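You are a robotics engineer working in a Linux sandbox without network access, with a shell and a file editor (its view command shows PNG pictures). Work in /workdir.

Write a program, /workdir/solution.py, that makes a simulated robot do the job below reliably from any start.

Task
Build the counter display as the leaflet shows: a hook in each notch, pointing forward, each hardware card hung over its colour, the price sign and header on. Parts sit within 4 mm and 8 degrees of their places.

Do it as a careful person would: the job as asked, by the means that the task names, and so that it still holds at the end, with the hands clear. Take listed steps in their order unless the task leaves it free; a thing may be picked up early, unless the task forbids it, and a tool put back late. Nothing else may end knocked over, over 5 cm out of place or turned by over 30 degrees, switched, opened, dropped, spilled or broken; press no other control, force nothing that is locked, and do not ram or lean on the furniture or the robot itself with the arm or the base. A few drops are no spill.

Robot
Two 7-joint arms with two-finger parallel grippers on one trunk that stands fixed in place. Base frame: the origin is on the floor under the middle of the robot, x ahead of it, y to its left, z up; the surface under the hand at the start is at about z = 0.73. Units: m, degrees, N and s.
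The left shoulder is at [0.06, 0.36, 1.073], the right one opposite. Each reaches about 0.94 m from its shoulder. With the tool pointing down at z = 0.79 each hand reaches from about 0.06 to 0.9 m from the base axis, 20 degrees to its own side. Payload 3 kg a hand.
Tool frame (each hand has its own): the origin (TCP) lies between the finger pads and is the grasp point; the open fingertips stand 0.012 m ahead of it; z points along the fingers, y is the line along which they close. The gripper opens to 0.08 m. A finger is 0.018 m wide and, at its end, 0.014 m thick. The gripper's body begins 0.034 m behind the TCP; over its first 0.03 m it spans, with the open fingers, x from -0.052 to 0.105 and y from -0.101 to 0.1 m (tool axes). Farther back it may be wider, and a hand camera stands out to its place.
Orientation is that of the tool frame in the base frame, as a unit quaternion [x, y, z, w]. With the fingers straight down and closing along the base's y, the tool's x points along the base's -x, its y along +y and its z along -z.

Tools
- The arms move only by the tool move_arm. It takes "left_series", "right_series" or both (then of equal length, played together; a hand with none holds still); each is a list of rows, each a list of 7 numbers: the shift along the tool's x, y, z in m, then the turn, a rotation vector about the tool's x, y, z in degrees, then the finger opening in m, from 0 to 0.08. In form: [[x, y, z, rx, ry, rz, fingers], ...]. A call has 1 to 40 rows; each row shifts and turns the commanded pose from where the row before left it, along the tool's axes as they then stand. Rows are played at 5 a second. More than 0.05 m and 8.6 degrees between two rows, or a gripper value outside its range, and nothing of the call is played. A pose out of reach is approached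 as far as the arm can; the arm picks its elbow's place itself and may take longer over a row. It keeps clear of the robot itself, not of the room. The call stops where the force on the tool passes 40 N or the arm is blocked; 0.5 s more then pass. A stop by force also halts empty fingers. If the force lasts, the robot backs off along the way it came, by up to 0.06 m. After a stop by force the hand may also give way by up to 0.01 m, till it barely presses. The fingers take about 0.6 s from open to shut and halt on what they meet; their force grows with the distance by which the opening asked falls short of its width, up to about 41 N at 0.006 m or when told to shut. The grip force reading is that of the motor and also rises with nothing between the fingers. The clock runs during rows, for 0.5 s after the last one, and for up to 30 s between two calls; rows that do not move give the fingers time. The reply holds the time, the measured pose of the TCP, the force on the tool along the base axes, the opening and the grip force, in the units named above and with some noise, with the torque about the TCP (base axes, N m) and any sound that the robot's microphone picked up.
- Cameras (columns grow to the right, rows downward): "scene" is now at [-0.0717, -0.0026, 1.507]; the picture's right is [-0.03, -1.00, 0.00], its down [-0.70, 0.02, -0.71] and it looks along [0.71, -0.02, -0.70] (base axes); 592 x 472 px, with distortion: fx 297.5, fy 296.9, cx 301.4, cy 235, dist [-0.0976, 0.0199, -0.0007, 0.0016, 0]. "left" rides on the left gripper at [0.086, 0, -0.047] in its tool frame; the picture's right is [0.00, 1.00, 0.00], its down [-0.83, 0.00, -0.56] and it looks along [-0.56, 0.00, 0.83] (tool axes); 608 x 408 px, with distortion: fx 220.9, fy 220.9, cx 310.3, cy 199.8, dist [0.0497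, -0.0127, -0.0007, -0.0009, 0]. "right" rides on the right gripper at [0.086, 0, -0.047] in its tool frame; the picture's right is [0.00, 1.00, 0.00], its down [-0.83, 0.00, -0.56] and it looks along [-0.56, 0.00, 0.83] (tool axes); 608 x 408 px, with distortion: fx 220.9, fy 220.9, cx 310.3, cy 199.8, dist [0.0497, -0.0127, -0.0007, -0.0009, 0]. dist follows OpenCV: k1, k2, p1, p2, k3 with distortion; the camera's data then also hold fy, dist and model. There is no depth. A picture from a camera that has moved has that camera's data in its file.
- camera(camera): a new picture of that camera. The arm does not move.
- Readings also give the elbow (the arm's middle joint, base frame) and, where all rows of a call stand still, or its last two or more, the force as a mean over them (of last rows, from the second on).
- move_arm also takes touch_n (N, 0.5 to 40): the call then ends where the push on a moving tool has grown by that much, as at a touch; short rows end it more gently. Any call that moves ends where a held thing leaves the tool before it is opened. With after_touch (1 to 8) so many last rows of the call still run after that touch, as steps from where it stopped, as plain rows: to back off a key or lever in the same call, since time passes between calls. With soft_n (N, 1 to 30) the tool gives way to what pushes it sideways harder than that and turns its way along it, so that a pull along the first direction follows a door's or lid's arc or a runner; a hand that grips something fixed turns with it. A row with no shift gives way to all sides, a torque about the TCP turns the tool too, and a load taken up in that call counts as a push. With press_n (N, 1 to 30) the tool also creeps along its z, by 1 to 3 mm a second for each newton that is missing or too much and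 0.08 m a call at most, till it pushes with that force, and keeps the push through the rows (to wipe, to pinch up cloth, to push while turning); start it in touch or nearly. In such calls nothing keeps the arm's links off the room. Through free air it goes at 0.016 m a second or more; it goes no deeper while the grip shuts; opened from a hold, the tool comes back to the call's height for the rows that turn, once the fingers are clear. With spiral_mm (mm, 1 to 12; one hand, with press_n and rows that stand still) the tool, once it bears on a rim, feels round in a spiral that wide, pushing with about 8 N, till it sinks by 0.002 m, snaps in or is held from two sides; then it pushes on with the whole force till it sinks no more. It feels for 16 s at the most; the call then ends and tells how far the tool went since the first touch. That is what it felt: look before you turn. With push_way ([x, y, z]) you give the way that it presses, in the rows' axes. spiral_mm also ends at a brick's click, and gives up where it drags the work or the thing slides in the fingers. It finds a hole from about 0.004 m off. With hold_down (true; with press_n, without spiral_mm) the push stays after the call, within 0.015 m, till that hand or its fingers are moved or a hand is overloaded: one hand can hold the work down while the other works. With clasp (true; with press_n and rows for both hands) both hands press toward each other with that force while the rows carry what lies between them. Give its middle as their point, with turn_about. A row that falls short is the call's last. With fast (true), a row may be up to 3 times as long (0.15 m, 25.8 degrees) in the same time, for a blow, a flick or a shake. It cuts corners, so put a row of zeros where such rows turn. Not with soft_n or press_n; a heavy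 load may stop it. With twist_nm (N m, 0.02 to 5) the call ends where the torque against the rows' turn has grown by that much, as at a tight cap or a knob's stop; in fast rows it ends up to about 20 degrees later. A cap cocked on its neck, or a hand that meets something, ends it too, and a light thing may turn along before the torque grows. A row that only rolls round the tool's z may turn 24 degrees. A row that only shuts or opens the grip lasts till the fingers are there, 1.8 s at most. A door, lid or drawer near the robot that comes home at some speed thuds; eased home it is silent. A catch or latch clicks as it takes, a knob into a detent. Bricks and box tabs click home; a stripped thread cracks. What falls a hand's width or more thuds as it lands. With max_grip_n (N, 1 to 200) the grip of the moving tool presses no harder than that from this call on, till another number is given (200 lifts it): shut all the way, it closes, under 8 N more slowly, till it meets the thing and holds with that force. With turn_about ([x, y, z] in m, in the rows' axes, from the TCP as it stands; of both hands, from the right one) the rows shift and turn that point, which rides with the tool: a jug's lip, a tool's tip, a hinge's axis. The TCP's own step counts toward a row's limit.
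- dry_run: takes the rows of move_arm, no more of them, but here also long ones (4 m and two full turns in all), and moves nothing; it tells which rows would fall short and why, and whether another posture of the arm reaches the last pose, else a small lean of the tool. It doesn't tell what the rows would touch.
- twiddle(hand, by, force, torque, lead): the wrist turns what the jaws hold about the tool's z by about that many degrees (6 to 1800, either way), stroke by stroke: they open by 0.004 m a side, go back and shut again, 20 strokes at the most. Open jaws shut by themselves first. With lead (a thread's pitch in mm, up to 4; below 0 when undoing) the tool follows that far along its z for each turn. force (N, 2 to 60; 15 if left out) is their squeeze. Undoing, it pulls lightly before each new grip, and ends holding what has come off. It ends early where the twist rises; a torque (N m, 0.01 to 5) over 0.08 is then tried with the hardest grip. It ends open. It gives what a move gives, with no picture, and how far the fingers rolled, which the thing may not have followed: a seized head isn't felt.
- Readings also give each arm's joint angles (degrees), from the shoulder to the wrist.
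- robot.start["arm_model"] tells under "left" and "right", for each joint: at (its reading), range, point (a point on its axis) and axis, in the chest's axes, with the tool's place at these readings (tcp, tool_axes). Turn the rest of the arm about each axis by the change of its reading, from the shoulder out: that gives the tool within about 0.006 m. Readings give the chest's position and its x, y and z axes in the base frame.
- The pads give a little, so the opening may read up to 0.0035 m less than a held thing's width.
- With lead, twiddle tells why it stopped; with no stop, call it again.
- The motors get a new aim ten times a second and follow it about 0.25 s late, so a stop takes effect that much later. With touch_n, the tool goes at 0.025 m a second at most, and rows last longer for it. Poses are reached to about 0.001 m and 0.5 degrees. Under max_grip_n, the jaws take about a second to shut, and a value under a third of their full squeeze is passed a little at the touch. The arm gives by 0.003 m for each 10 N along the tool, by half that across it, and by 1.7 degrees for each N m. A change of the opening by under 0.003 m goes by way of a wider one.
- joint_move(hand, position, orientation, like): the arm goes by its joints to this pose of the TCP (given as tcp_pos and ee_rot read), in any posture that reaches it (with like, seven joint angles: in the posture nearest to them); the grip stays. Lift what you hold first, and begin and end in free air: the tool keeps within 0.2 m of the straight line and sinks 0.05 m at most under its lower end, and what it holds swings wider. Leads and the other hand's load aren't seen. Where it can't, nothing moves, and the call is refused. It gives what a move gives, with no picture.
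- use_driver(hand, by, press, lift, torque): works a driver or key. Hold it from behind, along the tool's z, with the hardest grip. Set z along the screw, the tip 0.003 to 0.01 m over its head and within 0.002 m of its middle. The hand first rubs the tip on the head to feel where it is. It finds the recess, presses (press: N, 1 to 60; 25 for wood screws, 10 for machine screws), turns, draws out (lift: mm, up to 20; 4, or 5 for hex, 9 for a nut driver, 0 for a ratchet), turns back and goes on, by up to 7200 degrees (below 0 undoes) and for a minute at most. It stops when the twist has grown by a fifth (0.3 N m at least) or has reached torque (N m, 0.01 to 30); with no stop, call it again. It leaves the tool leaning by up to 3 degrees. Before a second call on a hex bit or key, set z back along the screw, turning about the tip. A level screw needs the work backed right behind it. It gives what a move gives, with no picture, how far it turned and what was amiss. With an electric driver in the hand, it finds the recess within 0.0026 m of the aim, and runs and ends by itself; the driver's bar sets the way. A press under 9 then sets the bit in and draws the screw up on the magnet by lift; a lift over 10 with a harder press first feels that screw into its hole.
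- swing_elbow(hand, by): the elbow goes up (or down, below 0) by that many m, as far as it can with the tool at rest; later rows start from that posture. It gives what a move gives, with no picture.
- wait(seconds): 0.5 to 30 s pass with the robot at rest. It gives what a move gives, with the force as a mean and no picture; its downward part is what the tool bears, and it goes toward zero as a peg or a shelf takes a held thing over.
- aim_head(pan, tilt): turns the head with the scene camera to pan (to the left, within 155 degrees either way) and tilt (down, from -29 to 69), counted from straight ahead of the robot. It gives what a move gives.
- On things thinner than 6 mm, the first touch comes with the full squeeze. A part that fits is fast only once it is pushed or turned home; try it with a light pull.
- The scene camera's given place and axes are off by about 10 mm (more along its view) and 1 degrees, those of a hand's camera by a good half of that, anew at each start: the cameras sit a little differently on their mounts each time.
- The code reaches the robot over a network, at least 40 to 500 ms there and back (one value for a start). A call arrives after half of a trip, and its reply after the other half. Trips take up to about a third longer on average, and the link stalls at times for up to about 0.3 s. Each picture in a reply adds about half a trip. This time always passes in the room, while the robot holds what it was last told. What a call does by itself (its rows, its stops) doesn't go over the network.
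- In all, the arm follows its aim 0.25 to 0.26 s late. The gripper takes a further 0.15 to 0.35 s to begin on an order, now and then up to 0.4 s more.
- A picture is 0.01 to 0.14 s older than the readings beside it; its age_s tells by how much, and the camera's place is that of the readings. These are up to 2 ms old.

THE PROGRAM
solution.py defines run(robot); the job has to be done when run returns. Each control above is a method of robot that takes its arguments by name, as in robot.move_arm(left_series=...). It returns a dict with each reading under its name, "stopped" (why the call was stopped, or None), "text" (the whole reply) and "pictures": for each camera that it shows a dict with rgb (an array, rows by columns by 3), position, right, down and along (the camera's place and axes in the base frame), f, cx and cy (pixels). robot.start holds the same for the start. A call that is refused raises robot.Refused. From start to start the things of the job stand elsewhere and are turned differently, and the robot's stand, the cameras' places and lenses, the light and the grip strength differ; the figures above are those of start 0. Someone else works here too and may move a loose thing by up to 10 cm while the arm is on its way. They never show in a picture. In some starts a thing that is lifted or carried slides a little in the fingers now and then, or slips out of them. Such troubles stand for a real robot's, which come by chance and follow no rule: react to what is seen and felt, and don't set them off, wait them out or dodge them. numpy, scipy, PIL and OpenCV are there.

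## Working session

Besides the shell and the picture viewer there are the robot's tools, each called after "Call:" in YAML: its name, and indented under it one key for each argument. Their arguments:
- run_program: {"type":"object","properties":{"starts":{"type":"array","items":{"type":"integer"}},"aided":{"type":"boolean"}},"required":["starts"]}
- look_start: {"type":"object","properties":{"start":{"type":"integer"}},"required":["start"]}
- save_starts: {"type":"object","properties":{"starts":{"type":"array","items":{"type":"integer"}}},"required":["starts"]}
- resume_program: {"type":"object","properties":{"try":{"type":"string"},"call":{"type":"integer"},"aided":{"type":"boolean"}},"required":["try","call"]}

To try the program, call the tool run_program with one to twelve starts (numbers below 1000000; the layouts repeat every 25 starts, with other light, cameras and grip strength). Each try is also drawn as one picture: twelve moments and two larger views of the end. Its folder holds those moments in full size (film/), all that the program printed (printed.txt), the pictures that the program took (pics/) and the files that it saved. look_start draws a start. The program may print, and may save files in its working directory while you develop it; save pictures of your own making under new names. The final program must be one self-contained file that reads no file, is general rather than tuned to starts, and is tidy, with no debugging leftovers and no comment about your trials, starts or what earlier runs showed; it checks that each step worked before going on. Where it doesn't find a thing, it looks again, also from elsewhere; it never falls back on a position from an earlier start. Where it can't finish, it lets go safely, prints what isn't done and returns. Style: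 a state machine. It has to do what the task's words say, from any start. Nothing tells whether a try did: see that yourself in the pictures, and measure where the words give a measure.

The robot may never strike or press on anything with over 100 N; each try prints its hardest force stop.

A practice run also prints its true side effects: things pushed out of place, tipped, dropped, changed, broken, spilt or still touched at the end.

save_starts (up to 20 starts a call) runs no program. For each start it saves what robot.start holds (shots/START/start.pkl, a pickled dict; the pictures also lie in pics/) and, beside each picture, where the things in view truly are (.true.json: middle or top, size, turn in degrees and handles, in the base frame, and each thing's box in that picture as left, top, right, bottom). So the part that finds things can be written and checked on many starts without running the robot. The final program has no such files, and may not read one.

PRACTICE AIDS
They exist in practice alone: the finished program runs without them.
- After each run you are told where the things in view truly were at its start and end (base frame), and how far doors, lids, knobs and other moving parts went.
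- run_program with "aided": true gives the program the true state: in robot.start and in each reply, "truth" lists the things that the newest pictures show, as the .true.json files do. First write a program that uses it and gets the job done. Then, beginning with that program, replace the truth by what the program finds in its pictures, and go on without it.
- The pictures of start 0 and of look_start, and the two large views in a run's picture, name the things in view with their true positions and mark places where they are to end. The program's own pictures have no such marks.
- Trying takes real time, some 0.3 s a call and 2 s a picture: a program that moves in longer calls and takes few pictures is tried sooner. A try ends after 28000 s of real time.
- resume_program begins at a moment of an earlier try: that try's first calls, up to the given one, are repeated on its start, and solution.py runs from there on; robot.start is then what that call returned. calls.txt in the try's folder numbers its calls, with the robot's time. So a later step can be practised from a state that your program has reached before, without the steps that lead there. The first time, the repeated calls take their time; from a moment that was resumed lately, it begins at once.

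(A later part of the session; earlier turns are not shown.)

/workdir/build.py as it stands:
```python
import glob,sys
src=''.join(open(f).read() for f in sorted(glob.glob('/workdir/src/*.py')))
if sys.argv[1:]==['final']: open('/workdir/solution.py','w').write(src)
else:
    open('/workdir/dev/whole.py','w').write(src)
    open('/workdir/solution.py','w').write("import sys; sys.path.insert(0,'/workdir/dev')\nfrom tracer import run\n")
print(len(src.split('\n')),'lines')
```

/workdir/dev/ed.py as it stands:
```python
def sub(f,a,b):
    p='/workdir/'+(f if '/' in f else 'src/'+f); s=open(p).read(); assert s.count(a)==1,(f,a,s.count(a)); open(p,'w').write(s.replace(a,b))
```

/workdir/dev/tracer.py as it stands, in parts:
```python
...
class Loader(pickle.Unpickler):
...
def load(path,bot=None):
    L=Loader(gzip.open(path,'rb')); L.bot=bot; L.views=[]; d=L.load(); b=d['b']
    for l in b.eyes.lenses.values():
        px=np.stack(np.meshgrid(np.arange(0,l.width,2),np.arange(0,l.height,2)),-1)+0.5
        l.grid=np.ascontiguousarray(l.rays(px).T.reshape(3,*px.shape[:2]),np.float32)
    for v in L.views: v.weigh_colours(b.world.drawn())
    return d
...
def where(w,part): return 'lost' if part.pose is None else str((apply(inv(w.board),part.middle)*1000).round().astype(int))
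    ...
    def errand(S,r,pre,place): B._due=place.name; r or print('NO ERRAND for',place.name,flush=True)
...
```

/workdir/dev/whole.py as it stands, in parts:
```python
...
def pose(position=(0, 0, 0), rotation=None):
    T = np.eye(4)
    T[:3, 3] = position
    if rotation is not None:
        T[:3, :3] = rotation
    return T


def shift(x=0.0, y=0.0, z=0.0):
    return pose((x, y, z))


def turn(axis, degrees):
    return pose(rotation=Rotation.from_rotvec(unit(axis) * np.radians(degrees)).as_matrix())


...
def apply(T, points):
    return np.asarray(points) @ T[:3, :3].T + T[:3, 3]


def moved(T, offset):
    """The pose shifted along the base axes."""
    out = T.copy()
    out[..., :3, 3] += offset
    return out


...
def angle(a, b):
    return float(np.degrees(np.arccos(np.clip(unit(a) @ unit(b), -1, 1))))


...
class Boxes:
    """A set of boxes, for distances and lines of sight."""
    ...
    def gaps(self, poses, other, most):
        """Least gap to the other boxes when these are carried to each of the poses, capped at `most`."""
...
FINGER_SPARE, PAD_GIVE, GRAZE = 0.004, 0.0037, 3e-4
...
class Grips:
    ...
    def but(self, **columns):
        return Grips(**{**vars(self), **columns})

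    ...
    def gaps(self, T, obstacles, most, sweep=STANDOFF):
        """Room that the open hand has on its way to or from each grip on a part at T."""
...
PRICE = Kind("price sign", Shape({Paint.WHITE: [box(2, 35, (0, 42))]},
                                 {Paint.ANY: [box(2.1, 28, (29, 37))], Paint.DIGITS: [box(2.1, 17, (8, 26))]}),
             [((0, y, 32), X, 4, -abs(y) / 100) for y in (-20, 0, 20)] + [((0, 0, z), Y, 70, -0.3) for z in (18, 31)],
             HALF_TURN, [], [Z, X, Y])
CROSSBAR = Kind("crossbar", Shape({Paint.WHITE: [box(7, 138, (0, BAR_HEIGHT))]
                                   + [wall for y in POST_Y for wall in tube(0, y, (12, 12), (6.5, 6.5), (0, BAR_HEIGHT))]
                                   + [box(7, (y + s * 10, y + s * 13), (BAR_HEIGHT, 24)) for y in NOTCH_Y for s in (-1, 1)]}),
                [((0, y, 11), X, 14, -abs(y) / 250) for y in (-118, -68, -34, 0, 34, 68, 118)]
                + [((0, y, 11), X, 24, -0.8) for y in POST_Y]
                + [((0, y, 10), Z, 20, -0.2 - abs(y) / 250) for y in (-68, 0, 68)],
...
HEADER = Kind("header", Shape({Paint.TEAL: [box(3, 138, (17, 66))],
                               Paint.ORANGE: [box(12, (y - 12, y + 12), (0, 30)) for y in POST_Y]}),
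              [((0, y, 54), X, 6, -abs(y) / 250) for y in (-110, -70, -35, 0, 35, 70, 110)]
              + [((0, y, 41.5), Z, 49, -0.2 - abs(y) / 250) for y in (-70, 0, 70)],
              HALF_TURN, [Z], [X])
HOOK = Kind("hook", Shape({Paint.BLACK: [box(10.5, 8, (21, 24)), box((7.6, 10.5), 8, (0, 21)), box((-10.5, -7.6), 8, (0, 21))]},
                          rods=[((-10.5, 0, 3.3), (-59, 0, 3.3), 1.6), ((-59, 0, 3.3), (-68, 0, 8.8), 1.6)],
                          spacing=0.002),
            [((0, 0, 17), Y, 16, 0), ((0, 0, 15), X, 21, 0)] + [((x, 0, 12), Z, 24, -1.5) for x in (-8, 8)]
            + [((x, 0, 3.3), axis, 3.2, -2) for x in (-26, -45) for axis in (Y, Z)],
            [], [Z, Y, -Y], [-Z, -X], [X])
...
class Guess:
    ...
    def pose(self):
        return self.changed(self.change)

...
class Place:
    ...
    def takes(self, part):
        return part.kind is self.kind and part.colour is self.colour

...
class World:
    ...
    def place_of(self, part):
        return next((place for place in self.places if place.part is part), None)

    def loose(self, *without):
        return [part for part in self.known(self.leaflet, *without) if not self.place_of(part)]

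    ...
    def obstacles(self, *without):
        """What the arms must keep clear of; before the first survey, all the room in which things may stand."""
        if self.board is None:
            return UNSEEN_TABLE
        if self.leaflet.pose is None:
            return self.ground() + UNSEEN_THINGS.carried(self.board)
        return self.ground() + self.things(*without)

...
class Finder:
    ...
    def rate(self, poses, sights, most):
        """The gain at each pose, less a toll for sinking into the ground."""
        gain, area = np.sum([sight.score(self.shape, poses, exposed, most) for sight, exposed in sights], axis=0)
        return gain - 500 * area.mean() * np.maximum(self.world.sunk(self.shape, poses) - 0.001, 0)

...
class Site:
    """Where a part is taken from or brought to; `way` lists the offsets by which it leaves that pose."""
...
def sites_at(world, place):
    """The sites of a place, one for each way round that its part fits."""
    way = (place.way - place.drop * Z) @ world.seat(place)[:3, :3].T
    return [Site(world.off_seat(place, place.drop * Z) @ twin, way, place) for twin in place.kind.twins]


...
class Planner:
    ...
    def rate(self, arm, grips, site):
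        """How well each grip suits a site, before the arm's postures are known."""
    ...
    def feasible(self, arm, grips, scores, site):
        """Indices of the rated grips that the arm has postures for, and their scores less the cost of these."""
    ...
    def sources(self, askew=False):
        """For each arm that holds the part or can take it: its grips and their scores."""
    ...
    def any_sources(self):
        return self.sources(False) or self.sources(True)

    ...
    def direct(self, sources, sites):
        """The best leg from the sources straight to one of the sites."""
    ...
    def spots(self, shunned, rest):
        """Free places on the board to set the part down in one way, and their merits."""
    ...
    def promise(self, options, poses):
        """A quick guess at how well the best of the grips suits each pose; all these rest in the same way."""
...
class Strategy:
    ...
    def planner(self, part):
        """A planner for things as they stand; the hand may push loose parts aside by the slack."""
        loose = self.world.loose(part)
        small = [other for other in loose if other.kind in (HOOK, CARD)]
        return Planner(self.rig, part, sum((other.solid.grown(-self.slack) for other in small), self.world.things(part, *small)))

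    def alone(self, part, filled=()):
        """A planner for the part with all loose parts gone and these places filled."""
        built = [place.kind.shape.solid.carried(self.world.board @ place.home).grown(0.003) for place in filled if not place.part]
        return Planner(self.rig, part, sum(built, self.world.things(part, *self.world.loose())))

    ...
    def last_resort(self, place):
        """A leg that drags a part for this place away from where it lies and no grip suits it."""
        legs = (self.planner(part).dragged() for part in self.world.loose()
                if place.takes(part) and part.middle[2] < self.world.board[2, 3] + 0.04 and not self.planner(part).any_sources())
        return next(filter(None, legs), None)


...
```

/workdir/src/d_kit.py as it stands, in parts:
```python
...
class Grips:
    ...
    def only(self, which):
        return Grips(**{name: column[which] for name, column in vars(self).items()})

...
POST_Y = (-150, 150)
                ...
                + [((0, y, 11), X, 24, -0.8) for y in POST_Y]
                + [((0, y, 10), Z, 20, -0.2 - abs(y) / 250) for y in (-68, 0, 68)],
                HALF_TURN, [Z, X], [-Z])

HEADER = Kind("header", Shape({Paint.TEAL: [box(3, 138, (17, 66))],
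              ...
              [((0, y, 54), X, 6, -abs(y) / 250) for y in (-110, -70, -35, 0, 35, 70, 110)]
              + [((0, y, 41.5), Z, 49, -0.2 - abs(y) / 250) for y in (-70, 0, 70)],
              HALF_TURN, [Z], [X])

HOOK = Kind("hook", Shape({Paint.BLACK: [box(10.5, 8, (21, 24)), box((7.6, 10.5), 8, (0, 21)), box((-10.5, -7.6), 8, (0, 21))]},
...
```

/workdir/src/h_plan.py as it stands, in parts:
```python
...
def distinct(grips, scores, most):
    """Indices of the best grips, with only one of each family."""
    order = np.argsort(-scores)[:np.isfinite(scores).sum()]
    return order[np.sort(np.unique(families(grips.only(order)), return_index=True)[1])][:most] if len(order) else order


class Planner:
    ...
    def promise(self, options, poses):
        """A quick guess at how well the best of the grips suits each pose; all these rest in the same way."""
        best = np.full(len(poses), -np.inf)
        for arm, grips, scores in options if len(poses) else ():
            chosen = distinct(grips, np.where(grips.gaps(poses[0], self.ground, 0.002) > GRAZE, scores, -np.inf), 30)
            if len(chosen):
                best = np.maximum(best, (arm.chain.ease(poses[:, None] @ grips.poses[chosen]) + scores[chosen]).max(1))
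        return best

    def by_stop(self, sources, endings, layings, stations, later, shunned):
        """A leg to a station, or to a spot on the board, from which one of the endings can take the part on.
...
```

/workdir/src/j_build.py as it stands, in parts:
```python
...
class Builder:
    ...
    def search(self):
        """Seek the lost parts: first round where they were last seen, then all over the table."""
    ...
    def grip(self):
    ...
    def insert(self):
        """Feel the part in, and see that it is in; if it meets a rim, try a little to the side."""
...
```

View /workdir/v/a.png

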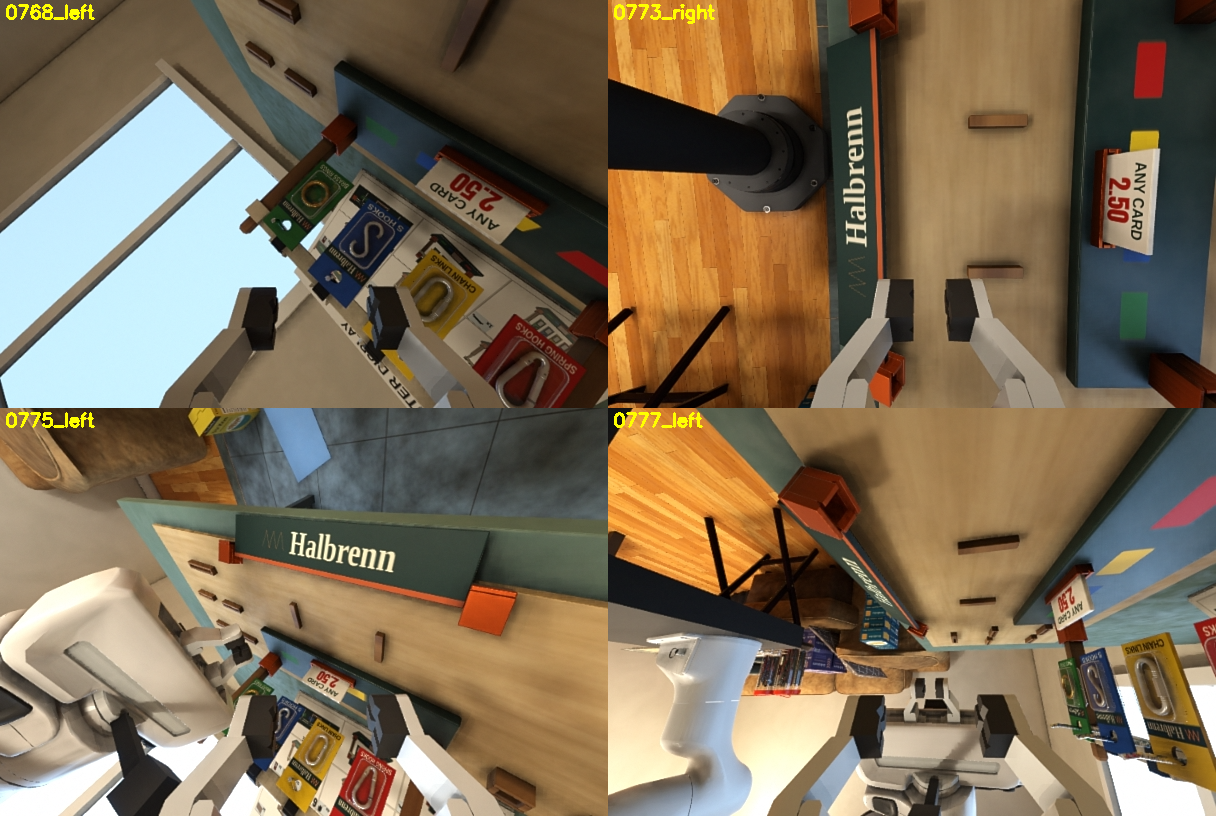

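```bash
cd /workdir && cat dev/t_plan.py; cat dev/t_price.py | head -40; grep -n "LEG\|  approach" runs/023_start117/printed.txt | cut -c1-60 | head -40
```

```text
from fake import *
import os
def layout(n):
    w=World(); rig=Rig(Fake(n),w); load_truth(w,truth(n)); f='/workdir/dev/lay%d.pkl'%n
    if os.path.exists(f):
        w.board,w.leaflet.pose,ps=pickle.load(open(f,'rb'))
        for p,T in zip(w.parts,ps): p.pose=T
    else: w.leaflet.pose=w.board@shift(0.215,0.03,-0.004)@turn(Y,30)
    w.plinth=w.board
    for a in rig.arms: rig.readings[a.side+'_joint angles']=np.degrees(a.parked)
    return w,rig
def loc(w,x): return '(%d,%d)'%tuple((apply(inv(w.board),x)*1000).round()[:2])
if __name__=='__main__':
  for n in map(int,sys.argv[1:]):
    w,rig=layout(n); B=w.board; out=[]; t0=time.time(); S=Strategy(rig); skip=set(); legs=0
    for it in range(26):
        place=next((p for p in w.places if not p.part and p not in skip),None)
        if not place: break
        e=S.errand(place)
        if not e: out.append('NONE '+place.name); skip.add(place); continue
        leg=e[1]; p=leg.part; d=leg.destination; legs+=1
        old=w.place_of(p)
        if old: old.part=None
        if d.place is not place:
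            out.append('%s%s%s>%s'%(p.name,loc(w,p.middle),'' if leg.grip.firm[0] else '~' if np.allclose(leg.grip.takes,leg.grip.poses) else '~~',d.place.name if d.place else loc(w,apply(d.pose,p.shape.middle))))
        p.pose=d.pose
        if d.place: d.place.part=p
    print(n,'%.0fs'%(time.time()-t0),legs,'legs;','; '.join(out),flush=True)
import sys; sys.path.insert(0,'/workdir/dev')
from tracer import *
d=load('/workdir/runs/017_start106/state0833_finish.pk'); b=d['b']; w=b.world
pl=[p for p in w.places if p.kind is PRICE][0]
print(b.eyes.sits_well(pl.part,pl,True), pl.part.miss(w.rest(pl)))
pl.part=None
t=time.time(); e=b.strategy.errand(pl); print(time.time()-t)
if e:
    l=e[1]; print(l.arm.side,l.grip.widths,lean(l.part.pose@l.grip.takes[0]),l.destination.place and l.destination.place.name, l.part.name)
3:LEG right post: post[100 240  96] w12 right (tilt 60 az 0 
4:  approach #54 t=125
34:LEG left post: post[100 321  96] w18 left (tilt 45 az -1 
35:  approach #106 t=223
53:LEG price sign: price sign[-100 -300   21] w4 right (tilt
54:  approach #142 t=285
85:LEG crossbar: crossbar[-61   0  21] w14 right (tilt 1 az 
86:  approach #203 t=377
105:LEG hook over green: hook[-24 253  12] w21 left (tilt 0 
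106:  approach #243 t=448
116:LEG hook over green: hook[-59 175  14] w21 right (tilt 1
117:  approach #266 t=496
135:LEG hook over blue: hook[-11 457  12] w21 left (tilt 0 a
136:  approach #308 t=568
148:LEG hook over blue: hook[-77 176  12] w21 right (tilt 15
149:  approach #334 t=622
168:LEG hook over yellow: hook[ 37 442  12] w16 left (tilt 3
169:  approach #375 t=694
187:LEG hook over red: hook[130 390  12] w21 left (tilt 30 a
188:  approach #419 t=773
219:LEG red card: red card[-186 -162    2] w46 left (tilt 36
220:  approach #461 t=846
237:LEG yellow card: yellow card[-107 -388    7] w46 right (
238:  approach #502 t=920
256:LEG blue card: blue card[-144 -280    7] w46 right (tilt
257:  approach #543 t=993
273:LEG blue card: blue card[ -88 -152    8] w46 right (tilt
274:  approach #576 t=1060
299:LEG green card: green card[ 126 -376    8] w31 right (ti
300:  approach #631 t=1148
326:LEG header: header[-158   98   33] w6 right (tilt 60 az 
327:  approach #686 t=1247
```

```bash
cd /workdir && cat > dev/t_fall.py <<'EOF'
"""python dev/t_fall.py KIND N seed : drop the due part at random rests and see whether the strategy gets it into its place"""
import sys,glob,copy
sys.path.insert(0,'/workdir/dev')
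from tracer import *
class L(Loader):
    def persistent_load(s,p): return None if p[0]=='view' else Loader.persistent_load(s,p)
word,N,seed=sys.argv[1],int(sys.argv[2]),int(sys.argv[3]); rng=np.random.default_rng(seed)
cands=[]
for d in glob.glob('/workdir/runs/023_start*')+glob.glob('/workdir/runs/017_start*'):
    P=open(d+'/printed.txt').read().split('\n')
    for a,c in zip(P,P[1:]):
        if a.startswith('LEG') and word in a.split(':')[0] and word in a.split(':')[1].split('[')[0] and 'approach' in c:
            cands.append(d+'/state%04d_choose.pk'%int(re.search(r'#(\d+)',c).group(1)))
cands=sorted(f for f in cands if os.path.exists(f))
def settle(w,p,T):
    ob=w.obstacles(p); S=p.shape.solid
    def drop(T):
        zs=np.arange(0.06,-0.03,-0.0005); g=S.gaps(np.array([moved(T,Z*z) for z in zs]),ob,0.001); k=(g<0).argmax()
        return None if k==0 else moved(T,Z*zs[k-1])
    com=p.shape.middle if p.kind not in (HOOK,HEADER) else np.array([-0.008,0,0.012]) if p.kind is HOOK else np.array([0,0,0.0355])
    T=drop(T)
    if T is None: return None
    for it in range(25):
        c=apply(T,com); best=T
        for ax in (T[:3,0],T[:3,1],T[:3,2]):
            if abs(ax[2])>0.8: continue
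            for deg in (-4,4,-1.5,1.5):
                U_=drop(pose(c)@turn(ax,deg)@pose(-c)@T)
                if U_ is not None and apply(U_,com)[2]<apply(best,com)[2]-1e-4: best=U_
        if best is T: break
        T=best
    return T
ok=0
for n in range(N):
    f=cands[rng.integers(len(cands))]
    l=L(gzip.open(f,'rb')); l.views=[]; b=l.load()['b']; w=b.world; S=b.strategy
    for a in b.rig.arms: b.rig.readings[a.side+'_joint angles']=np.degrees(a.parked)
    place=next(p for p in w.places if not p.part); e=S.errand(place)
    p=e[1].part if e and place.takes(e[1].part) else next(p for p in w.loose() if place.takes(p))
    while True:
        k=rng.integers(len(p.kind.rests)); rest=p.kind.rests[k]
        if p.kind in (HEADER,) and k==0: continue
        yaw=rng.uniform(0,360); 
        T=w.board@shift(rng.uniform(-0.17,0.16),rng.uniform(-0.4,0.4))@turn(Z,yaw)@rest
        if p.kind in (HEADER,CROSSBAR):
            ax=T[:3,1]; T=pose(T[:3,3])@turn(Z,90-np.degrees(np.arctan2(ax[1],ax[0]))+rng.normal(0,20)+180*rng.integers(2))@pose(-T[:3,3])@T
        T=settle(w,p,T)
        if T is not None and apply(T,p.shape.corners)[:,0].min()>0.515 and apply(T,p.shape.middle)[2]<0.79: break
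    p.pose=T; p.misses=[]; out=[]; t0=time.time(); desc='%s %s up %s'%(p.name,where(w,p),T[2,:3].round(1))
    for it in range(6):
        e=S.errand(place)
        if not e: out.append('NONE'+(' (drag)' if S.last_resort(place) else '')); break
        leg=e[1]; q=leg.part; d=leg.destination
        old=w.place_of(q)
        if old: old.part=None
        out.append('%s w%.0f%s>%s'%(q.name[:6],leg.grip.widths[0]*1000,'' if leg.grip.firm[0] else '~',d.place.name if d.place else 'spot'))
        q.pose=d.pose
        if d.place: d.place.part=q
        else:
            R=min(q.kind.stable,key=lambda r:angle(r[2,:3],d.pose[2,:3])) 
            if angle(R[2,:3],d.pose[2,:3])>2: q.pose=settle(w,q,d.pose)
        if place.part: ok+=1; break
    print('%s | %s | %.0fs'%(desc,'; '.join(out),time.time()-t0),flush=True)
print(word,ok,'of',N)
EOF
(timeout 550 python dev/t_fall.py header 12 1 > /tmp/f_h.txt 2>&1 &  timeout 550 python dev/t_fall.py crossbar 16 1 > /tmp/f_c.txt 2>&1; wait); cat /tmp/f_h.txt /tmp/f_c.txt
```

```text
header [-101  338    9] up [ 1.  0. -0.] | NONE | 4s
header [  62 -350   13] up [1. 0. 0.] | NONE | 3s
header [-135  -46   11] up [ 1.  -0.  -0.2] | NONE | 4s
header [  44 -256   28] up [1. 0. 0.] | NONE | 4s
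header [ 157 -249   17] up [ 0.9 -0.1 -0.4] | NONE (drag) | 1s
header [127 -47  34] up [ 0.8  0.1 -0.5] | NONE | 1s
header [   9 -361   14] up [1. 0. 0.] | NONE | 4s
header [-175  -70    9] up [ 0.9 -0.  -0.5] | NONE | 4s
header [  30 -106   28] up [ 1. -0.  0.] | NONE | 4s
header [ 223 -218   40] up [ 1.  -0.2  0. ] | NONE | 1s
header [  -6 -300   19] up [ 1.   0.  -0.2] | NONE | 4s
header [ 61 287  25] up [ 1. -0.  0.] | NONE | 3s
header 0 of 12
crossbar [-115  351   22] up [ 1.   0.1 -0.1] | crossb w20>crossbar | 0s
crossbar [  11 -378   27] up [0. 0. 1.] | crossb w14>crossbar | 0s
crossbar [ 112 -149   29] up [ 0.5 -0.  -0.9] | NONE | 12s
crossbar [-84 198  28] up [ 1.  -0.1  0.2] | crossb w20>crossbar | 0s
crossbar [158 167  13] up [ 1. -0. -0.] | NONE | 3s
crossbar [   0 -307   37] up [-0.1  0.1 -1. ] | NONE | 15s
crossbar [ 133 -368   27] up [ 0.  0. -1.] | NONE | 14s
crossbar [ 10 212  21] up [ 1.   0.1 -0. ] | crossb w20>crossbar | 0s
crossbar [  90 -247   45] up [ 0.   0.2 -1. ] | NONE | 12s
crossbar [ 94 299  29] up [ 1. -0. -0.] | crossb w20>crossbar | 0s
crossbar [ 43 176  32] up [-0.1 -0.   1. ] | crossb w14>crossbar | 0s
crossbar [ 74 378  24] up [ 1.  -0.1 -0. ] | crossb w20>crossbar | 0s
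crossbar [-50  61  20] up [ 1.   0.  -0.3] | crossb w20~>spot; crossb w20>crossbar | 1s
crossbar [123 126  24] up [ 1.  -0.1 -0.1] | crossb w20~>spot; crossb w20>crossbar | 1s
crossbar [ 104 -350   19] up [-0.   0.1 -1. ] | NONE | 10s
crossbar [  58 -257   32] up [ 0. -0.  1.] | crossb w14>crossbar | 0s
crossbar 10 of 16
```

```bash
cd /workdir/dev && python - <<'EOF'
from ed import sub
sub('d_kit.py','''              + [((0, y, 41.5), Z, 49, -0.2 - abs(y) / 250) for y in (-70, 0, 70)],
''','''              + [((0, y, 41.5), Z, 49, -0.2 - abs(y) / 250) for y in (-70, 0, 70)]
              + [((x, y, z), Y, 24, -1.5) for x in (-9, 9) for y in POST_Y for z in (15, 24)],
''')
sub('d_kit.py','''                + [((0, y, 10), Z, 20, -0.2 - abs(y) / 250) for y in (-68, 0, 68)],
''','''                + [((0, y, 10), Z, 20, -0.2 - abs(y) / 250) for y in (-68, 0, 68)]
                + [((x, y, z), Y, 24, -2) for x in (-14, 14) for y in POST_Y for z in (5, 15)],
''')
EOF
cd .. && python build.py && python - <<'EOF'
import sys; sys.path.insert(0,'/workdir/dev')
from tracer import *
for K in (HEADER,CROSSBAR):
    g=K.grips; m=(np.abs(g.poses[:,1,1])>0.9)
    print(K.name,len(g),m.sum())
    g=g.only(m&(g.points[:,1]>0)&(g.points[:,0]>0)&(g.poses[:,1,1]>0))
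    for pt in np.unique(g.points,axis=0):
      for ang in sorted(set(np.degrees(np.arctan2(-g.poses[:,2,2],-g.poses[:,0,2])).round())):
        k=(np.degrees(np.arctan2(-g.poses[:,2,2],-g.poses[:,0,2])).round()==ang)&(g.points==pt).all(1)
        if k.any(): print('  ',pt*1000,ang,k.sum(),g.merits[k].max().round(2))
EOF
(timeout 550 python dev/t_fall.py header 12 1 > /tmp/f_h.txt 2>&1 &  timeout 550 python dev/t_fall.py crossbar 16 1 > /tmp/f_c.txt 2>&1; wait); cat /tmp/f_h.txt /tmp/f_c.txt
```

```text
2778 lines
header 2839 1144
   [  9. 150.  15.] -135.0 2 0.53
   [  9. 150.  15.] -120.0 5 0.54
   [  9. 150.  15.] -105.0 7 0.45
   [  9. 150.  15.] -90.0 9 0.46
   [  9. 150.  15.] -75.0 10 0.41
   [  9. 150.  15.] -60.0 11 0.42
   [  9. 150.  15.] -45.0 12 0.42
   [  9. 150.  15.] -30.0 9 0.38
   [  9. 150.  15.] -15.0 7 0.15
   [  9. 150.  15.] 0.0 6 -0.08
   [  9. 150.  15.] 15.0 5 -0.13
   [  9. 150.  15.] 30.0 6 -0.17
   [  9. 150.  15.] 45.0 7 -0.02
   [  9. 150.  15.] 60.0 4 -0.24
   [  9. 150.  24.] -90.0 1 0.41
   [  9. 150.  24.] -75.0 3 0.38
   [  9. 150.  24.] -60.0 5 0.26
   [  9. 150.  24.] -45.0 7 -0.02
   [  9. 150.  24.] -30.0 6 -0.17
   [  9. 150.  24.] -15.0 5 -0.23
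   [  9. 150.  24.] 0.0 6 -0.2
   [  9. 150.  24.] 15.0 4 -0.37
   [  9. 150.  24.] 30.0 4 -0.53
   [  9. 150.  24.] 45.0 2 -0.85
crossbar 3732 288
   [ 14. 150.   5.] -30.0 1 -1.6
   [ 14. 150.   5.] -15.0 2 -1.18
   [ 14. 150.   5.] 0.0 3 -1.16
   [ 14. 150.   5.] 15.0 2 -1.36
   [ 14. 150.   5.] 30.0 2 -1.36
   [ 14. 150.   5.] 45.0 3 -1.46
   [ 14. 150.   5.] 60.0 4 -1.14
   [ 14. 150.   5.] 75.0 1 -1.45
   [ 14. 150.  15.] -75.0 1 -1.45
   [ 14. 150.  15.] -60.0 4 -1.14
   [ 14. 150.  15.] -45.0 3 -1.46
   [ 14. 150.  15.] -30.0 2 -1.36
   [ 14. 150.  15.] -15.0 2 -1.36
   [ 14. 150.  15.] 0.0 3 -1.16
   [ 14. 150.  15.] 15.0 2 -1.18
   [ 14. 150.  15.] 30.0 1 -1.6
header [-101  338    9] up [ 1.  0. -0.] | NONE | 7s
header [  62 -350   13] up [1. 0. 0.] | NONE | 6s
header [-135  -46   11] up [ 1.  -0.  -0.2] | header w24~>spot; header w6>header | 2s
header [  44 -256   28] up [1. 0. 0.] | header w24~>spot; header w6>header | 1s
header [ 157 -249   17] up [ 0.9 -0.1 -0.4] | NONE | 5s
header [127 -47  34] up [ 0.8  0.1 -0.5] | NONE | 12s
header [   9 -361   14] up [1. 0. 0.] | header w24~>spot; header w6>header | 1s
header [-175  -70    9] up [ 0.9 -0.  -0.5] | header w24~>spot; header w6>header | 2s
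header [  30 -106   28] up [ 1. -0.  0.] | header w24~>spot; header w6>header | 1s
header [ 223 -218   40] up [ 1.  -0.2  0. ] | NONE | 4s
header [  -6 -300   19] up [ 1.   0.  -0.2] | NONE | 5s
header [ 61 287  25] up [ 1. -0.  0.] | NONE | 6s
header 5 of 12
crossbar [-115  351   22] up [ 1.   0.1 -0.1] | crossb w20>crossbar | 0s
crossbar [  11 -378   27] up [0. 0. 1.] | crossb w14>crossbar | 0s
crossbar [ 112 -149   29] up [ 0.5 -0.  -0.9] | NONE | 11s
crossbar [-84 198  28] up [ 1.  -0.1  0.2] | crossb w20>crossbar | 0s
crossbar [158 167  13] up [ 1. -0. -0.] | crossb w24~>spot; crossb w20>crossbar | 1s
crossbar [   0 -307   37] up [-0.1  0.1 -1. ] | crossb w24~>spot; crossb w20>crossbar | 9s
crossbar [ 133 -368   27] up [ 0.  0. -1.] | crossb w24~>spot; crossb w20>crossbar | 1s
crossbar [ 10 212  21] up [ 1.   0.1 -0. ] | crossb w20>crossbar | 0s
crossbar [  90 -247   45] up [ 0.   0.2 -1. ] | crossb w24~>spot; crossb w20>crossbar | 1s
crossbar [ 94 299  29] up [ 1. -0. -0.] | crossb w20>crossbar | 0s
crossbar [ 43 176  32] up [-0.1 -0.   1. ] | crossb w14>crossbar | 0s
crossbar [ 74 378  24] up [ 1.  -0.1 -0. ] | crossb w20>crossbar | 0s
crossbar [-50  61  20] up [ 1.   0.  -0.3] | crossb w24~>spot; crossb w20>crossbar | 1s
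crossbar [123 126  24] up [ 1.  -0.1 -0.1] | crossb w20~>spot; crossb w20>crossbar | 1s
crossbar [ 104 -350   19] up [-0.   0.1 -1. ] | crossb w24~>spot; crossb w20>crossbar | 1s
crossbar [  58 -257   32] up [ 0. -0.  1.] | crossb w14>crossbar | 0s
crossbar 15 of 16
```

```bash
cd /workdir && python - <<'EOF'
import re
s=open('dev/t_fall.py').read()
s=s.replace("        if not e: out.append('NONE'+(' (drag)' if S.last_resort(place) else '')); break\n","""        if not e:
            S.slack=0; P=S.planner(p); out.append('NONE'+(' (drag)' if S.last_resort(place) else '')+' Z %s src %s'%(p.pose[:3,2].round(1),[(a.side,{int(x*1000):int((g.widths==x).sum()) for x in set(g.widths)}) for a,g,_ in P.any_sources()])); break
""")
open('dev/t_fall.py','w').write(s)
EOF
timeout 550 python dev/t_fall.py header 12 1
```

```text
header [-101  338    9] up [ 1.  0. -0.] | NONE Z [ 1.   0.3 -0. ] src [('left', {49: 154, 24: 250}), ('right', {49: 20, 24: 97})] | 7s
header [  62 -350   13] up [1. 0. 0.] | NONE Z [1. 0. 0.] src [('right', {49: 206, 24: 137})] | 5s
header [-135  -46   11] up [ 1.  -0.  -0.2] | header w24~>spot; header w6>header | 2s
header [  44 -256   28] up [1. 0. 0.] | header w24~>spot; header w6>header | 1s
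header [ 157 -249   17] up [ 0.9 -0.1 -0.4] | NONE Z [ 0.9  0.3 -0.4] src [('right', {24: 34})] | 5s
header [127 -47  34] up [ 0.8  0.1 -0.5] | NONE Z [ 0.8 -0.1 -0.5] src [] | 12s
header [   9 -361   14] up [1. 0. 0.] | header w24~>spot; header w6>header | 1s
header [-175  -70    9] up [ 0.9 -0.  -0.5] | header w24~>spot; header w6>header | 2s
header [  30 -106   28] up [ 1. -0.  0.] | header w24~>spot; header w6>header | 2s
header [ 223 -218   40] up [ 1.  -0.2  0. ] | NONE Z [ 1. -0.  0.] src [('right', {24: 23})] | 4s
header [  -6 -300   19] up [ 1.   0.  -0.2] | NONE Z [-1.   0.  -0.2] src [('right', {49: 159, 24: 134})] | 5s
header [ 61 287  25] up [ 1. -0.  0.] | NONE Z [ 0.9 -0.5  0. ] src [('left', {49: 81, 24: 200}), ('right', {24: 85})] | 6s
header 5 of 12
```

```bash
cd /workdir && python - <<'EOF'
s=open('dev/t_fall.py').read()
s=s.replace("            S.slack=0; P=S.planner(p);","            pickle.dump((f,w.parts.index(p),p.pose),open('/tmp/fall_%s_%d.pk'%(word,n),'wb')); S.slack=0; P=S.planner(p);")
open('dev/t_fall.py','w').write(s)
EOF
timeout 550 python dev/t_fall.py header 12 1 >/dev/null; cat > /tmp/q4.py <<'EOF'
import sys,glob
sys.path.insert(0,'/workdir/dev')
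from tracer import *
class L(Loader):
    def persistent_load(s,p): return None if p[0]=='view' else Loader.persistent_load(s,p)
for n in sys.argv[1:]:
    f,i,T=pickle.load(open('/tmp/fall_header_%s.pk'%n,'rb'))
    l=L(gzip.open(f,'rb')); l.views=[]; b=l.load()['b']; w=b.world; S=b.strategy; p=w.parts[i]; p.pose=T
    for a in b.rig.arms: b.rig.readings[a.side+'_joint angles']=np.degrees(a.parked)
    P=S.planner(p); print(n,where(w,p),T[:3,0].round(1),T[:3,2].round(1))
    for a,g,sc in P.sources(False):
        m=g.widths==0.024; th=np.degrees(np.arctan2(-g.poses[:,2,2],np.abs(g.poses[:,0,2]))).round()
        ok=g.gaps(w.board@shift(-0.1,0)@HEADER.stable[0],P.ground,0.002)>GRAZE
        print('  ',a.side,{t:(int((m&(th==t)).sum()),int((m&ok&(th==t)).sum())) for t in sorted(set(th[m]))})
    poses,mer=P.spots(Boxes(),HEADER.stable[0]); print('  spots',len(poses),'promise',np.isfinite(P.promise(P.sources(False),poses)).sum())
    cnt=[0,0]
    for Tt in poses[np.random.default_rng(0).permutation(len(poses))[:150]]:
        site=Site(Tt,[0.04*Z]); r=any(np.isfinite(P.rate(a,g,site)).any() for a,g,_ in P.sources(False)); cnt[0]+=r
        if r: cnt[1]+=bool(P.direct(P.sources(False),[site]))
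    print('  of 150 rate ok, direct ok',cnt)
EOF
python /tmp/q4.py 0 1 10 11 4 9
```

```text
0 [-101  338    9] [-0.  0.  1.] [ 1.   0.3 -0. ]
   left {np.float64(-75.0): (18, 0), np.float64(-45.0): (61, 0), np.float64(-30.0): (60, 0), np.float64(-15.0): (48, 0), np.float64(0.0): (48, 0), np.float64(15.0): (15, 0)}
   right {np.float64(-45.0): (19, 0), np.float64(-30.0): (30, 0), np.float64(-15.0): (24, 0), np.float64(0.0): (24, 0)}
  spots 206 promise 0
  of 150 rate ok, direct ok [27, 26]
1 [  62 -350   13] [-0.  0.  1.] [1. 0. 0.]
   right {np.float64(-60.0): (16, 0), np.float64(-45.0): (33, 0), np.float64(-30.0): (40, 0), np.float64(-15.0): (24, 0), np.float64(0.0): (24, 0)}
  spots 199 promise 0
  of 150 rate ok, direct ok [16, 16]
10 [  -6 -300   19] [-0.2 -0.   1. ] [-1.   0.  -0.2]
   right {np.float64(-30.0): (30, 0), np.float64(-15.0): (24, 0), np.float64(0.0): (24, 0), np.float64(15.0): (27, 0), np.float64(30.0): (20, 0), np.float64(45.0): (9, 0)}
  spots 200 promise 0
  of 150 rate ok, direct ok [46, 46]
11 [ 61 287  25] [-0. -0.  1.] [ 0.9 -0.5  0. ]
   left {np.float64(-60.0): (18, 0), np.float64(-45.0): (56, 0), np.float64(-30.0): (54, 0), np.float64(-15.0): (36, 0), np.float64(0.0): (36, 0)}
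   right {np.float64(-60.0): (16, 0), np.float64(-45.0): (21, 0), np.float64(-30.0): (24, 0), np.float64(-15.0): (12, 0), np.float64(0.0): (12, 0)}
  spots 198 promise 0
  of 150 rate ok, direct ok [16, 16]
4 [ 157 -249   17] [0.4 0.1 0.9] [ 0.9  0.3 -0.4]
   right {np.float64(-75.0): (13, 0), np.float64(-60.0): (21, 0)}
  spots 210 promise 0
  of 150 rate ok, direct ok [0, 0]
9 [ 223 -218   40] [-0.  -0.2  1. ] [ 1. -0.  0.]
   right {np.float64(-45.0): (8, 0), np.float64(-30.0): (15, 0)}
  spots 206 promise 0
  of 150 rate ok, direct ok [0, 0]
```

```bash
cd /workdir/dev && python - <<'EOF'
from ed import sub
sub('h_plan.py','''        """A quick guess at how well the best of the grips suits each pose; all these rest in the same way."""
        best = np.full(len(poses), -np.inf)
        for arm, grips, scores in options if len(poses) else ():
            chosen = distinct(grips, np.where(grips.gaps(poses[0], self.ground, 0.002) > GRAZE, scores, -np.inf), 30)
''','''        """A quick guess at how well the best of the grips suits each pose; all these rest in the same way.

        A grip that would sink the hand a little into the board may yet do at its edge."""
        best = np.full(len(poses), -np.inf)
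        for arm, grips, scores in options if len(poses) else ():
            room = grips.gaps(poses[0], self.ground, 0.002)
            scores = scores - np.select([room > GRAZE, room > -0.03], [0, 3 - 100 * room], np.inf)
            chosen = distinct(grips, scores, 30)
''')
EOF
cd .. && python build.py && (timeout 550 python dev/t_fall.py header 24 1 > /tmp/f_h.txt 2>&1 &  timeout 550 python dev/t_fall.py price 24 1 > /tmp/f_c.txt 2>&1; wait); cat /tmp/f_h.txt /tmp/f_c.txt | cut -c1-200
```

```text
2782 lines
header [-101  338    9] up [ 1.  0. -0.] | header w24~>spot; header w6>header | 2s
header [  62 -350   13] up [1. 0. 0.] | header w24~>spot; header w6>header | 1s
header [-135  -46   11] up [ 1.  -0.  -0.2] | header w24~>spot; header w6>header | 2s
header [  44 -256   28] up [1. 0. 0.] | header w24~>spot; header w6>header | 1s
header [ 157 -249   17] up [ 0.9 -0.1 -0.4] | NONE Z [ 0.9  0.3 -0.4] src [('right', {24: 34})] | 5s
header [127 -47  34] up [ 0.8  0.1 -0.5] | NONE Z [ 0.8 -0.1 -0.5] src [] | 12s
header [   9 -361   14] up [1. 0. 0.] | header w24~>spot; header w6>header | 1s
header [-175  -70    9] up [ 0.9 -0.  -0.5] | header w24~>spot; header w6>header | 2s
header [  30 -106   28] up [ 1. -0.  0.] | header w24~>spot; header w6>header | 2s
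header [ 223 -218   40] up [ 1.  -0.2  0. ] | NONE Z [ 1. -0.  0.] src [('right', {24: 23})] | 4s
header [  -6 -300   19] up [ 1.   0.  -0.2] | header w24~>spot; header w6>header | 1s
header [ 61 287  25] up [ 1. -0.  0.] | header w24~>spot; header w6>header | 1s
header [-114 -189   14] up [ 1.   0.  -0.3] | header w24~>spot; header w6>header | 2s
header [ 72 -41  29] up [ 1. -0. -0.] | NONE Z [ 0.9 -0.4 -0. ] src [('right', {24: 55})] | 6s
header [-11 211  11] up [ 1.  -0.  -0.2] | header w24~>spot; header w6>header | 1s
header [-94 414   8] up [ 1.   0.  -0.1] | header w24~>spot; header w6>header | 1s
header [ 128 -278   16] up [ 0.9 -0.  -0.3] | NONE Z [ 0.9 -0.1 -0.3] src [('right', {24: 120})] | 5s
header [-41 357   8] up [ 1.  -0.  -0.1] | header w24~>spot; header w6>header | 1s
header [ 29 338   9] up [ 1.   0.  -0.1] | header w24~>spot; header w6>header | 1s
header [-56 357   8] up [ 1.   0.  -0.1] | header w24~>spot; header w6>header | 1s
header [  76 -371   14] up [1. 0. 0.] | header w24~>spot; header w6>header | 1s
header [-106   25   11] up [ 1.  -0.  -0.2] | header w24~>spot; header w6>header | 2s
header [ 63 224  28] up [ 1.   0.  -0.1] | header w24~>spot; header w6>header | 1s
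header [-81 360   8] up [ 1.   0.  -0.1] | header w24~>spot; header w6>header | 2s
header 19 of 24
price sign [-122  359    2] up [ 1. -0. -0.] | crossb w14>spot; crossb w14>spot; NONE Z [ 0.3  1.  -0. ] src [('left', {70: 20}), ('right', {70: 1})] | 20s
price sign [103 -73  37] up [0. 0. 1.] | price  w70>price sign | 0s
price sign [79 31 18] up [ 1. -0.  0.] | crossb w14>spot; crossb w14>spot; header w6>spot; NONE (drag) Z [-0.2  1.   0. ] src [] | 21s
price sign [-70 -37  21] up [ 0. -0.  1.] | price  w4>price sign | 0s
price sign [-103 -190   21] up [0. 0. 1.] | price  w4>price sign | 0s
price sign [-10 385  35] up [-0.  1. -0.] | crossb w14>spot; NONE Z [ 1.   0.2 -0. ] src [('left', {4: 282}), ('right', {4: 7})] | 16s
price sign [   9 -178   42] up [0.  1.  0.2] | price  w4>price sign | 0s
price sign [   0 -307   27] up [ 0.1 -0.2  1. ] | price  w4>price sign | 0s
price sign [ 32 334   2] up [ 1. -0. -0.] | NONE Z [ 1.   0.2 -0. ] src [('left', {70: 18})] | 15s
price sign [ -18 -350   32] up [ 0. -0.  1.] | price  w4>price sign | 0s
price sign [  26 -192   27] up [ 1. -0. -0.] | NONE Z [ 0.8  0.6 -0. ] src [('right', {70: 80})] | 15s
price sign [ -1 202  35] up [0. 1. 0.] | header w6>spot; crossb w14>spot; NONE Z [-0.1  1.   0. ] src [('left', {4: 301}), ('right', {4: 66})] | 8s
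price sign [ 55 230  33] up [-0.   0.4  0.9] | price  w4>price sign | 0s
price sign [-107 -335   32] up [-0.   0.3  1. ] | price  w4>price sign | 0s
price sign [ -77 -228   35] up [-0. -0.  1.] | price  w4>price sign | 0s
price sign [ 148 -280    2] up [ 1. -0. -0.] | header w6>spot; NONE Z [ 0.9  0.3 -0. ] src [('right', {70: 6})] | 12s
price sign [-31  72  36] up [ 1.  -0.  -0.1] | NONE Z [ 0.6  0.8 -0.1] src [('left', {70: 130}), ('right', {70: 130})] | 17s
price sign [133 261  21] up [ 0. -0.  1.] | price  w4>price sign | 0s
price sign [-89 215  35] up [0.1 1.  0. ] | price  w4>price sign | 0s
price sign [-149  260   21] up [-0. -0.  1.] | price  w4>price sign | 0s
price sign [-65 153  21] up [0. 0. 1.] | price  w4>price sign | 0s
price sign [ 39 -96  18] up [ 1. -0.  0.] | crossb w14>spot; NONE Z [-0.6  0.8  0. ] src [('left', {70: 4}), ('right', {70: 7})] | 18s
price sign [-28 294  21] up [ 0. -0.  1.] | price  w70>price sign | 0s
price sign [-57  35  21] up [-0. -0.  1.] | price  w4>price sign | 0s
price 15 of 24
```

```bash
cd /workdir && cat > /tmp/q5.py <<'EOF'
import sys,glob
sys.path.insert(0,'/workdir/dev')
from tracer import *
class L(Loader):
    def persistent_load(s,p): return None if p[0]=='view' else Loader.persistent_load(s,p)
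for n in sys.argv[1:]:
    f,i,T=pickle.load(open('/tmp/fall_price_%s.pk'%n,'rb'))
    l=L(gzip.open(f,'rb')); l.views=[]; b=l.load()['b']; w=b.world; S=b.strategy; p=w.parts[i]; p.pose=T
    for a in b.rig.arms: b.rig.readings[a.side+'_joint angles']=np.degrees(a.parked)
    P=S.planner(p); print(n,where(w,p),T[:3,0].round(1),T[:3,2].round(1))
    place=w.places[2]
    key=lambda g:[(int(round(np.degrees(np.arctan2(-T[2,2],abs(T[0,2]))))),'camtop' if T[2,0]>0 else 'cambot',int(pt[2]*1000),bool(fi)) for T,pt,fi in zip(g.poses,g.points,g.firm)]
    for a,g,sc in P.any_sources():
        print('  src',a.side,sorted(set(key(g))))
    for PP,name in ((P,'now'),(S.alone(p),'alone')):
      g=PRICE.grips; g=g.only(g.widths==0.07); g=g.but(firm=g.firm|True)
      for a in b.rig.arms:
        for site in sites_at(w,place)[:1]:
            good,sc=PP.feasible(a,g,PP.rate(a,g,site),site); print('  end',name,a.side,sorted({k[:3] for k in key(g.only(good))}))
EOF
python /tmp/q5.py 8 10 16
```

```text
8 [ 32 334   2] [ 0. -0.  1.] [ 1.   0.2 -0. ]
  src left [(-30, 'camtop', 18, False), (-30, 'camtop', 31, False), (-15, 'cambot', 18, False), (-15, 'cambot', 31, False), (-15, 'camtop', 18, False), (-15, 'camtop', 31, False), (0, 'cambot', 18, False), (0, 'cambot', 31, False), (0, 'camtop', 18, False), (0, 'camtop', 31, False), (15, 'cambot', 18, False), (15, 'cambot', 31, False), (15, 'camtop', 18, False), (15, 'camtop', 31, False)]
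  end now left [(45, 'camtop', 18), (45, 'camtop', 31), (60, 'camtop', 18), (60, 'camtop', 31), (75, 'cambot', 18), (75, 'cambot', 31), (75, 'camtop', 18), (75, 'camtop', 31)]
  end now right [(45, 'camtop', 18), (45, 'camtop', 31), (60, 'camtop', 18), (60, 'camtop', 31), (75, 'cambot', 18), (75, 'cambot', 31), (75, 'camtop', 18), (75, 'camtop', 31), (90, 'cambot', 18), (90, 'cambot', 31), (90, 'camtop', 18), (90, 'camtop', 31)]
  end alone left [(15, 'camtop', 31), (30, 'camtop', 18), (30, 'camtop', 31), (45, 'cambot', 31), (45, 'camtop', 18), (45, 'camtop', 31), (60, 'cambot', 18), (60, 'cambot', 31), (60, 'camtop', 18), (60, 'camtop', 31), (75, 'cambot', 18), (75, 'cambot', 31), (75, 'camtop', 18), (75, 'camtop', 31)]
  end alone right [(15, 'camtop', 31), (30, 'camtop', 18), (30, 'camtop', 31), (45, 'cambot', 31), (45, 'camtop', 18), (45, 'camtop', 31), (60, 'cambot', 18), (60, 'cambot', 31), (60, 'camtop', 18), (60, 'camtop', 31), (75, 'cambot', 18), (75, 'cambot', 31), (75, 'camtop', 18), (75, 'camtop', 31), (90, 'cambot', 18), (90, 'cambot', 31), (90, 'camtop', 18), (90, 'camtop', 31)]
10 [  26 -192   27] [ 0. -0.  1.] [ 0.8  0.6 -0. ]
  src right [(-60, 'camtop', 18, True), (-45, 'camtop', 18, False), (-45, 'camtop', 18, True), (-45, 'camtop', 31, False), (-45, 'camtop', 31, True), (-30, 'cambot', 18, False), (-30, 'cambot', 18, True), (-30, 'cambot', 31, False), (-30, 'cambot', 31, True), (-15, 'cambot', 18, False), (-15, 'cambot', 18, True), (-15, 'cambot', 31, False), (-15, 'cambot', 31, True), (0, 'cambot', 18, False), (0, 'cambot', 18, True)]
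  end now left [(45, 'camtop', 18), (45, 'camtop', 31), (60, 'camtop', 18), (60, 'camtop', 31), (75, 'cambot', 18), (75, 'cambot', 31), (75, 'camtop', 18), (75, 'camtop', 31)]
  end now right [(45, 'camtop', 18), (45, 'camtop', 31), (60, 'camtop', 18), (60, 'camtop', 31), (75, 'cambot', 18), (75, 'cambot', 31), (75, 'camtop', 18), (75, 'camtop', 31), (90, 'cambot', 18), (90, 'cambot', 31), (90, 'camtop', 18), (90, 'camtop', 31)]
  end alone left [(15, 'camtop', 31), (30, 'camtop', 18), (30, 'camtop', 31), (45, 'cambot', 31), (45, 'camtop', 18), (45, 'camtop', 31), (60, 'cambot', 18), (60, 'cambot', 31), (60, 'camtop', 18), (60, 'camtop', 31), (75, 'cambot', 18), (75, 'cambot', 31), (75, 'camtop', 18), (75, 'camtop', 31)]
  end alone right [(15, 'camtop', 31), (30, 'camtop', 18), (30, 'camtop', 31), (45, 'cambot', 31), (45, 'camtop', 18), (45, 'camtop', 31), (60, 'cambot', 18), (60, 'cambot', 31), (60, 'camtop', 18), (60, 'camtop', 31), (75, 'cambot', 18), (75, 'cambot', 31), (75, 'camtop', 18), (75, 'camtop', 31), (90, 'cambot', 18), (90, 'cambot', 31), (90, 'camtop', 18), (90, 'camtop', 31)]
16 [-31  72  36] [0.  0.1 1. ] [ 0.6  0.8 -0.1]
  src left [(-30, 'camtop', 18, False), (-30, 'camtop', 18, True), (-30, 'camtop', 31, False), (-30, 'camtop', 31, True), (-15, 'cambot', 31, False), (-15, 'cambot', 31, True), (-15, 'camtop', 18, False), (-15, 'camtop', 18, True), (-15, 'camtop', 31, False), (-15, 'camtop', 31, True), (0, 'cambot', 18, False), (0, 'cambot', 18, True), (0, 'cambot', 31, False), (0, 'cambot', 31, True), (0, 'camtop', 18, False), (0, 'camtop', 18, True), (0, 'camtop', 31, False), (0, 'camtop', 31, True), (15, 'cambot', 18, False), (15, 'cambot', 18, True), (15, 'cambot', 31, False), (15, 'cambot', 31, True), (15, 'camtop', 18, False), (15, 'camtop', 18,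 True), (15, 'camtop', 31, False), (15, 'camtop', 31, True)]
  src right [(-30, 'camtop', 18, False), (-30, 'camtop', 18, True), (-30, 'camtop', 31, False), (-30, 'camtop', 31, True), (-15, 'cambot', 31, False), (-15, 'cambot', 31, True), (-15, 'camtop', 18, False), (-15, 'camtop', 18, True), (-15, 'camtop', 31, False), (-15, 'camtop', 31, True), (0, 'cambot', 18, False), (0, 'cambot', 18, True), (0, 'cambot', 31, False), (0, 'cambot', 31, True), (0, 'camtop', 18, False), (0, 'camtop', 18, True), (0, 'camtop', 31, False), (0, 'camtop', 31, True), (15, 'cambot', 18, False), (15, 'cambot', 18, True), (15, 'cambot', 31, False), (15, 'cambot', 31, True), (15, 'camtop', 18, False), (15, 'camtop', 18, True), (15, 'camtop', 31, False), (15, 'camtop', 31, True)]
  end now left [(45, 'camtop', 18), (45, 'camtop', 31), (60, 'camtop', 18), (60, 'camtop', 31), (75, 'cambot', 31), (75, 'camtop', 31)]
  end now right [(45, 'camtop', 18), (45, 'camtop', 31), (60, 'camtop', 18), (60, 'camtop', 31), (75, 'cambot', 18), (75, 'cambot', 31), (75, 'camtop', 18), (75, 'camtop', 31), (90, 'cambot', 18), (90, 'cambot', 31), (90, 'camtop', 18), (90, 'camtop', 31)]
  end alone left [(15, 'camtop', 31), (30, 'camtop', 18), (30, 'camtop', 31), (45, 'cambot', 31), (45, 'camtop', 18), (45, 'camtop', 31), (60, 'cambot', 18), (60, 'cambot', 31), (60, 'camtop', 18), (60, 'camtop', 31), (75, 'cambot', 31), (75, 'camtop', 31)]
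  end alone right [(15, 'camtop', 31), (30, 'camtop', 18), (30, 'camtop', 31), (45, 'cambot', 31), (45, 'camtop', 18), (45, 'camtop', 31), (60, 'cambot', 18), (60, 'cambot', 31), (60, 'camtop', 18), (60, 'camtop', 31), (75, 'cambot', 18), (75, 'cambot', 31), (75, 'camtop', 18), (75, 'camtop', 31), (90, 'cambot', 18), (90, 'cambot', 31), (90, 'camtop', 18), (90, 'camtop', 31)]
```

```bash
cd /workdir && (timeout 570 python dev/t_fall.py hook 40 1 > /tmp/f_h.txt 2>&1 &  (timeout 280 python dev/t_fall.py card 40 1 > /tmp/f_c.txt 2>&1; timeout 280 python dev/t_fall.py post 24 1 > /tmp/f_p.txt 2>&1) ; wait); for f in h c p; do grep -c . /tmp/f_$f.txt; grep "NONE\| of \|;.*;.*;" /tmp/f_$f.txt | cut -c1-220; done
```

```text
41
hook [-152   -9   38] up [-0.7 -0.  -0.7] | NONE Z [ 0.7  0.  -0.7] src [('left', {16: 138, 3: 468}), ('right', {16: 138, 3: 468})] | 52s
hook 39 of 40
41
green card [69 33 23] up [ 1. -0. -0.] | header w6>spot; NONE Z [ 0.2  1.  -0. ] src [] | 27s
blue card [150  13  30] up [-0.   1.  -0.2] | header w6>spot; NONE Z [ 0.8 -0.5 -0.2] src [] | 4s
yellow card [107   8  23] up [1. 0. 0.] | header w6>spot; NONE Z [-1.  -0.1  0. ] src [] | 16s
red card [ 106 -174   32] up [0.2 1.  0.2] | header w6>spot; NONE Z [-1.   0.2  0.2] src [] | 4s
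green card [125 -62  29] up [ 0.   1.  -0.1] | header w6>spot; NONE Z [ 0.1  1.  -0.1] src [] | 4s
yellow card [  48 -204   31] up [-0.   1.  -0.2] | header w6>spot; NONE (drag) Z [-0.6 -0.7 -0.2] src [] | 4s
green card [133 152  46] up [-0.1  0.  -1. ] | header w6>spot; NONE Z [ 0.1  0.  -1. ] src [('left', {46: 4})] | 30s
yellow card [148  32  23] up [-0.  1.  0.] | header w6>spot; NONE Z [ 0.5 -0.9  0. ] src [] | 4s
card 32 of 40
25
post 24 of 24
```

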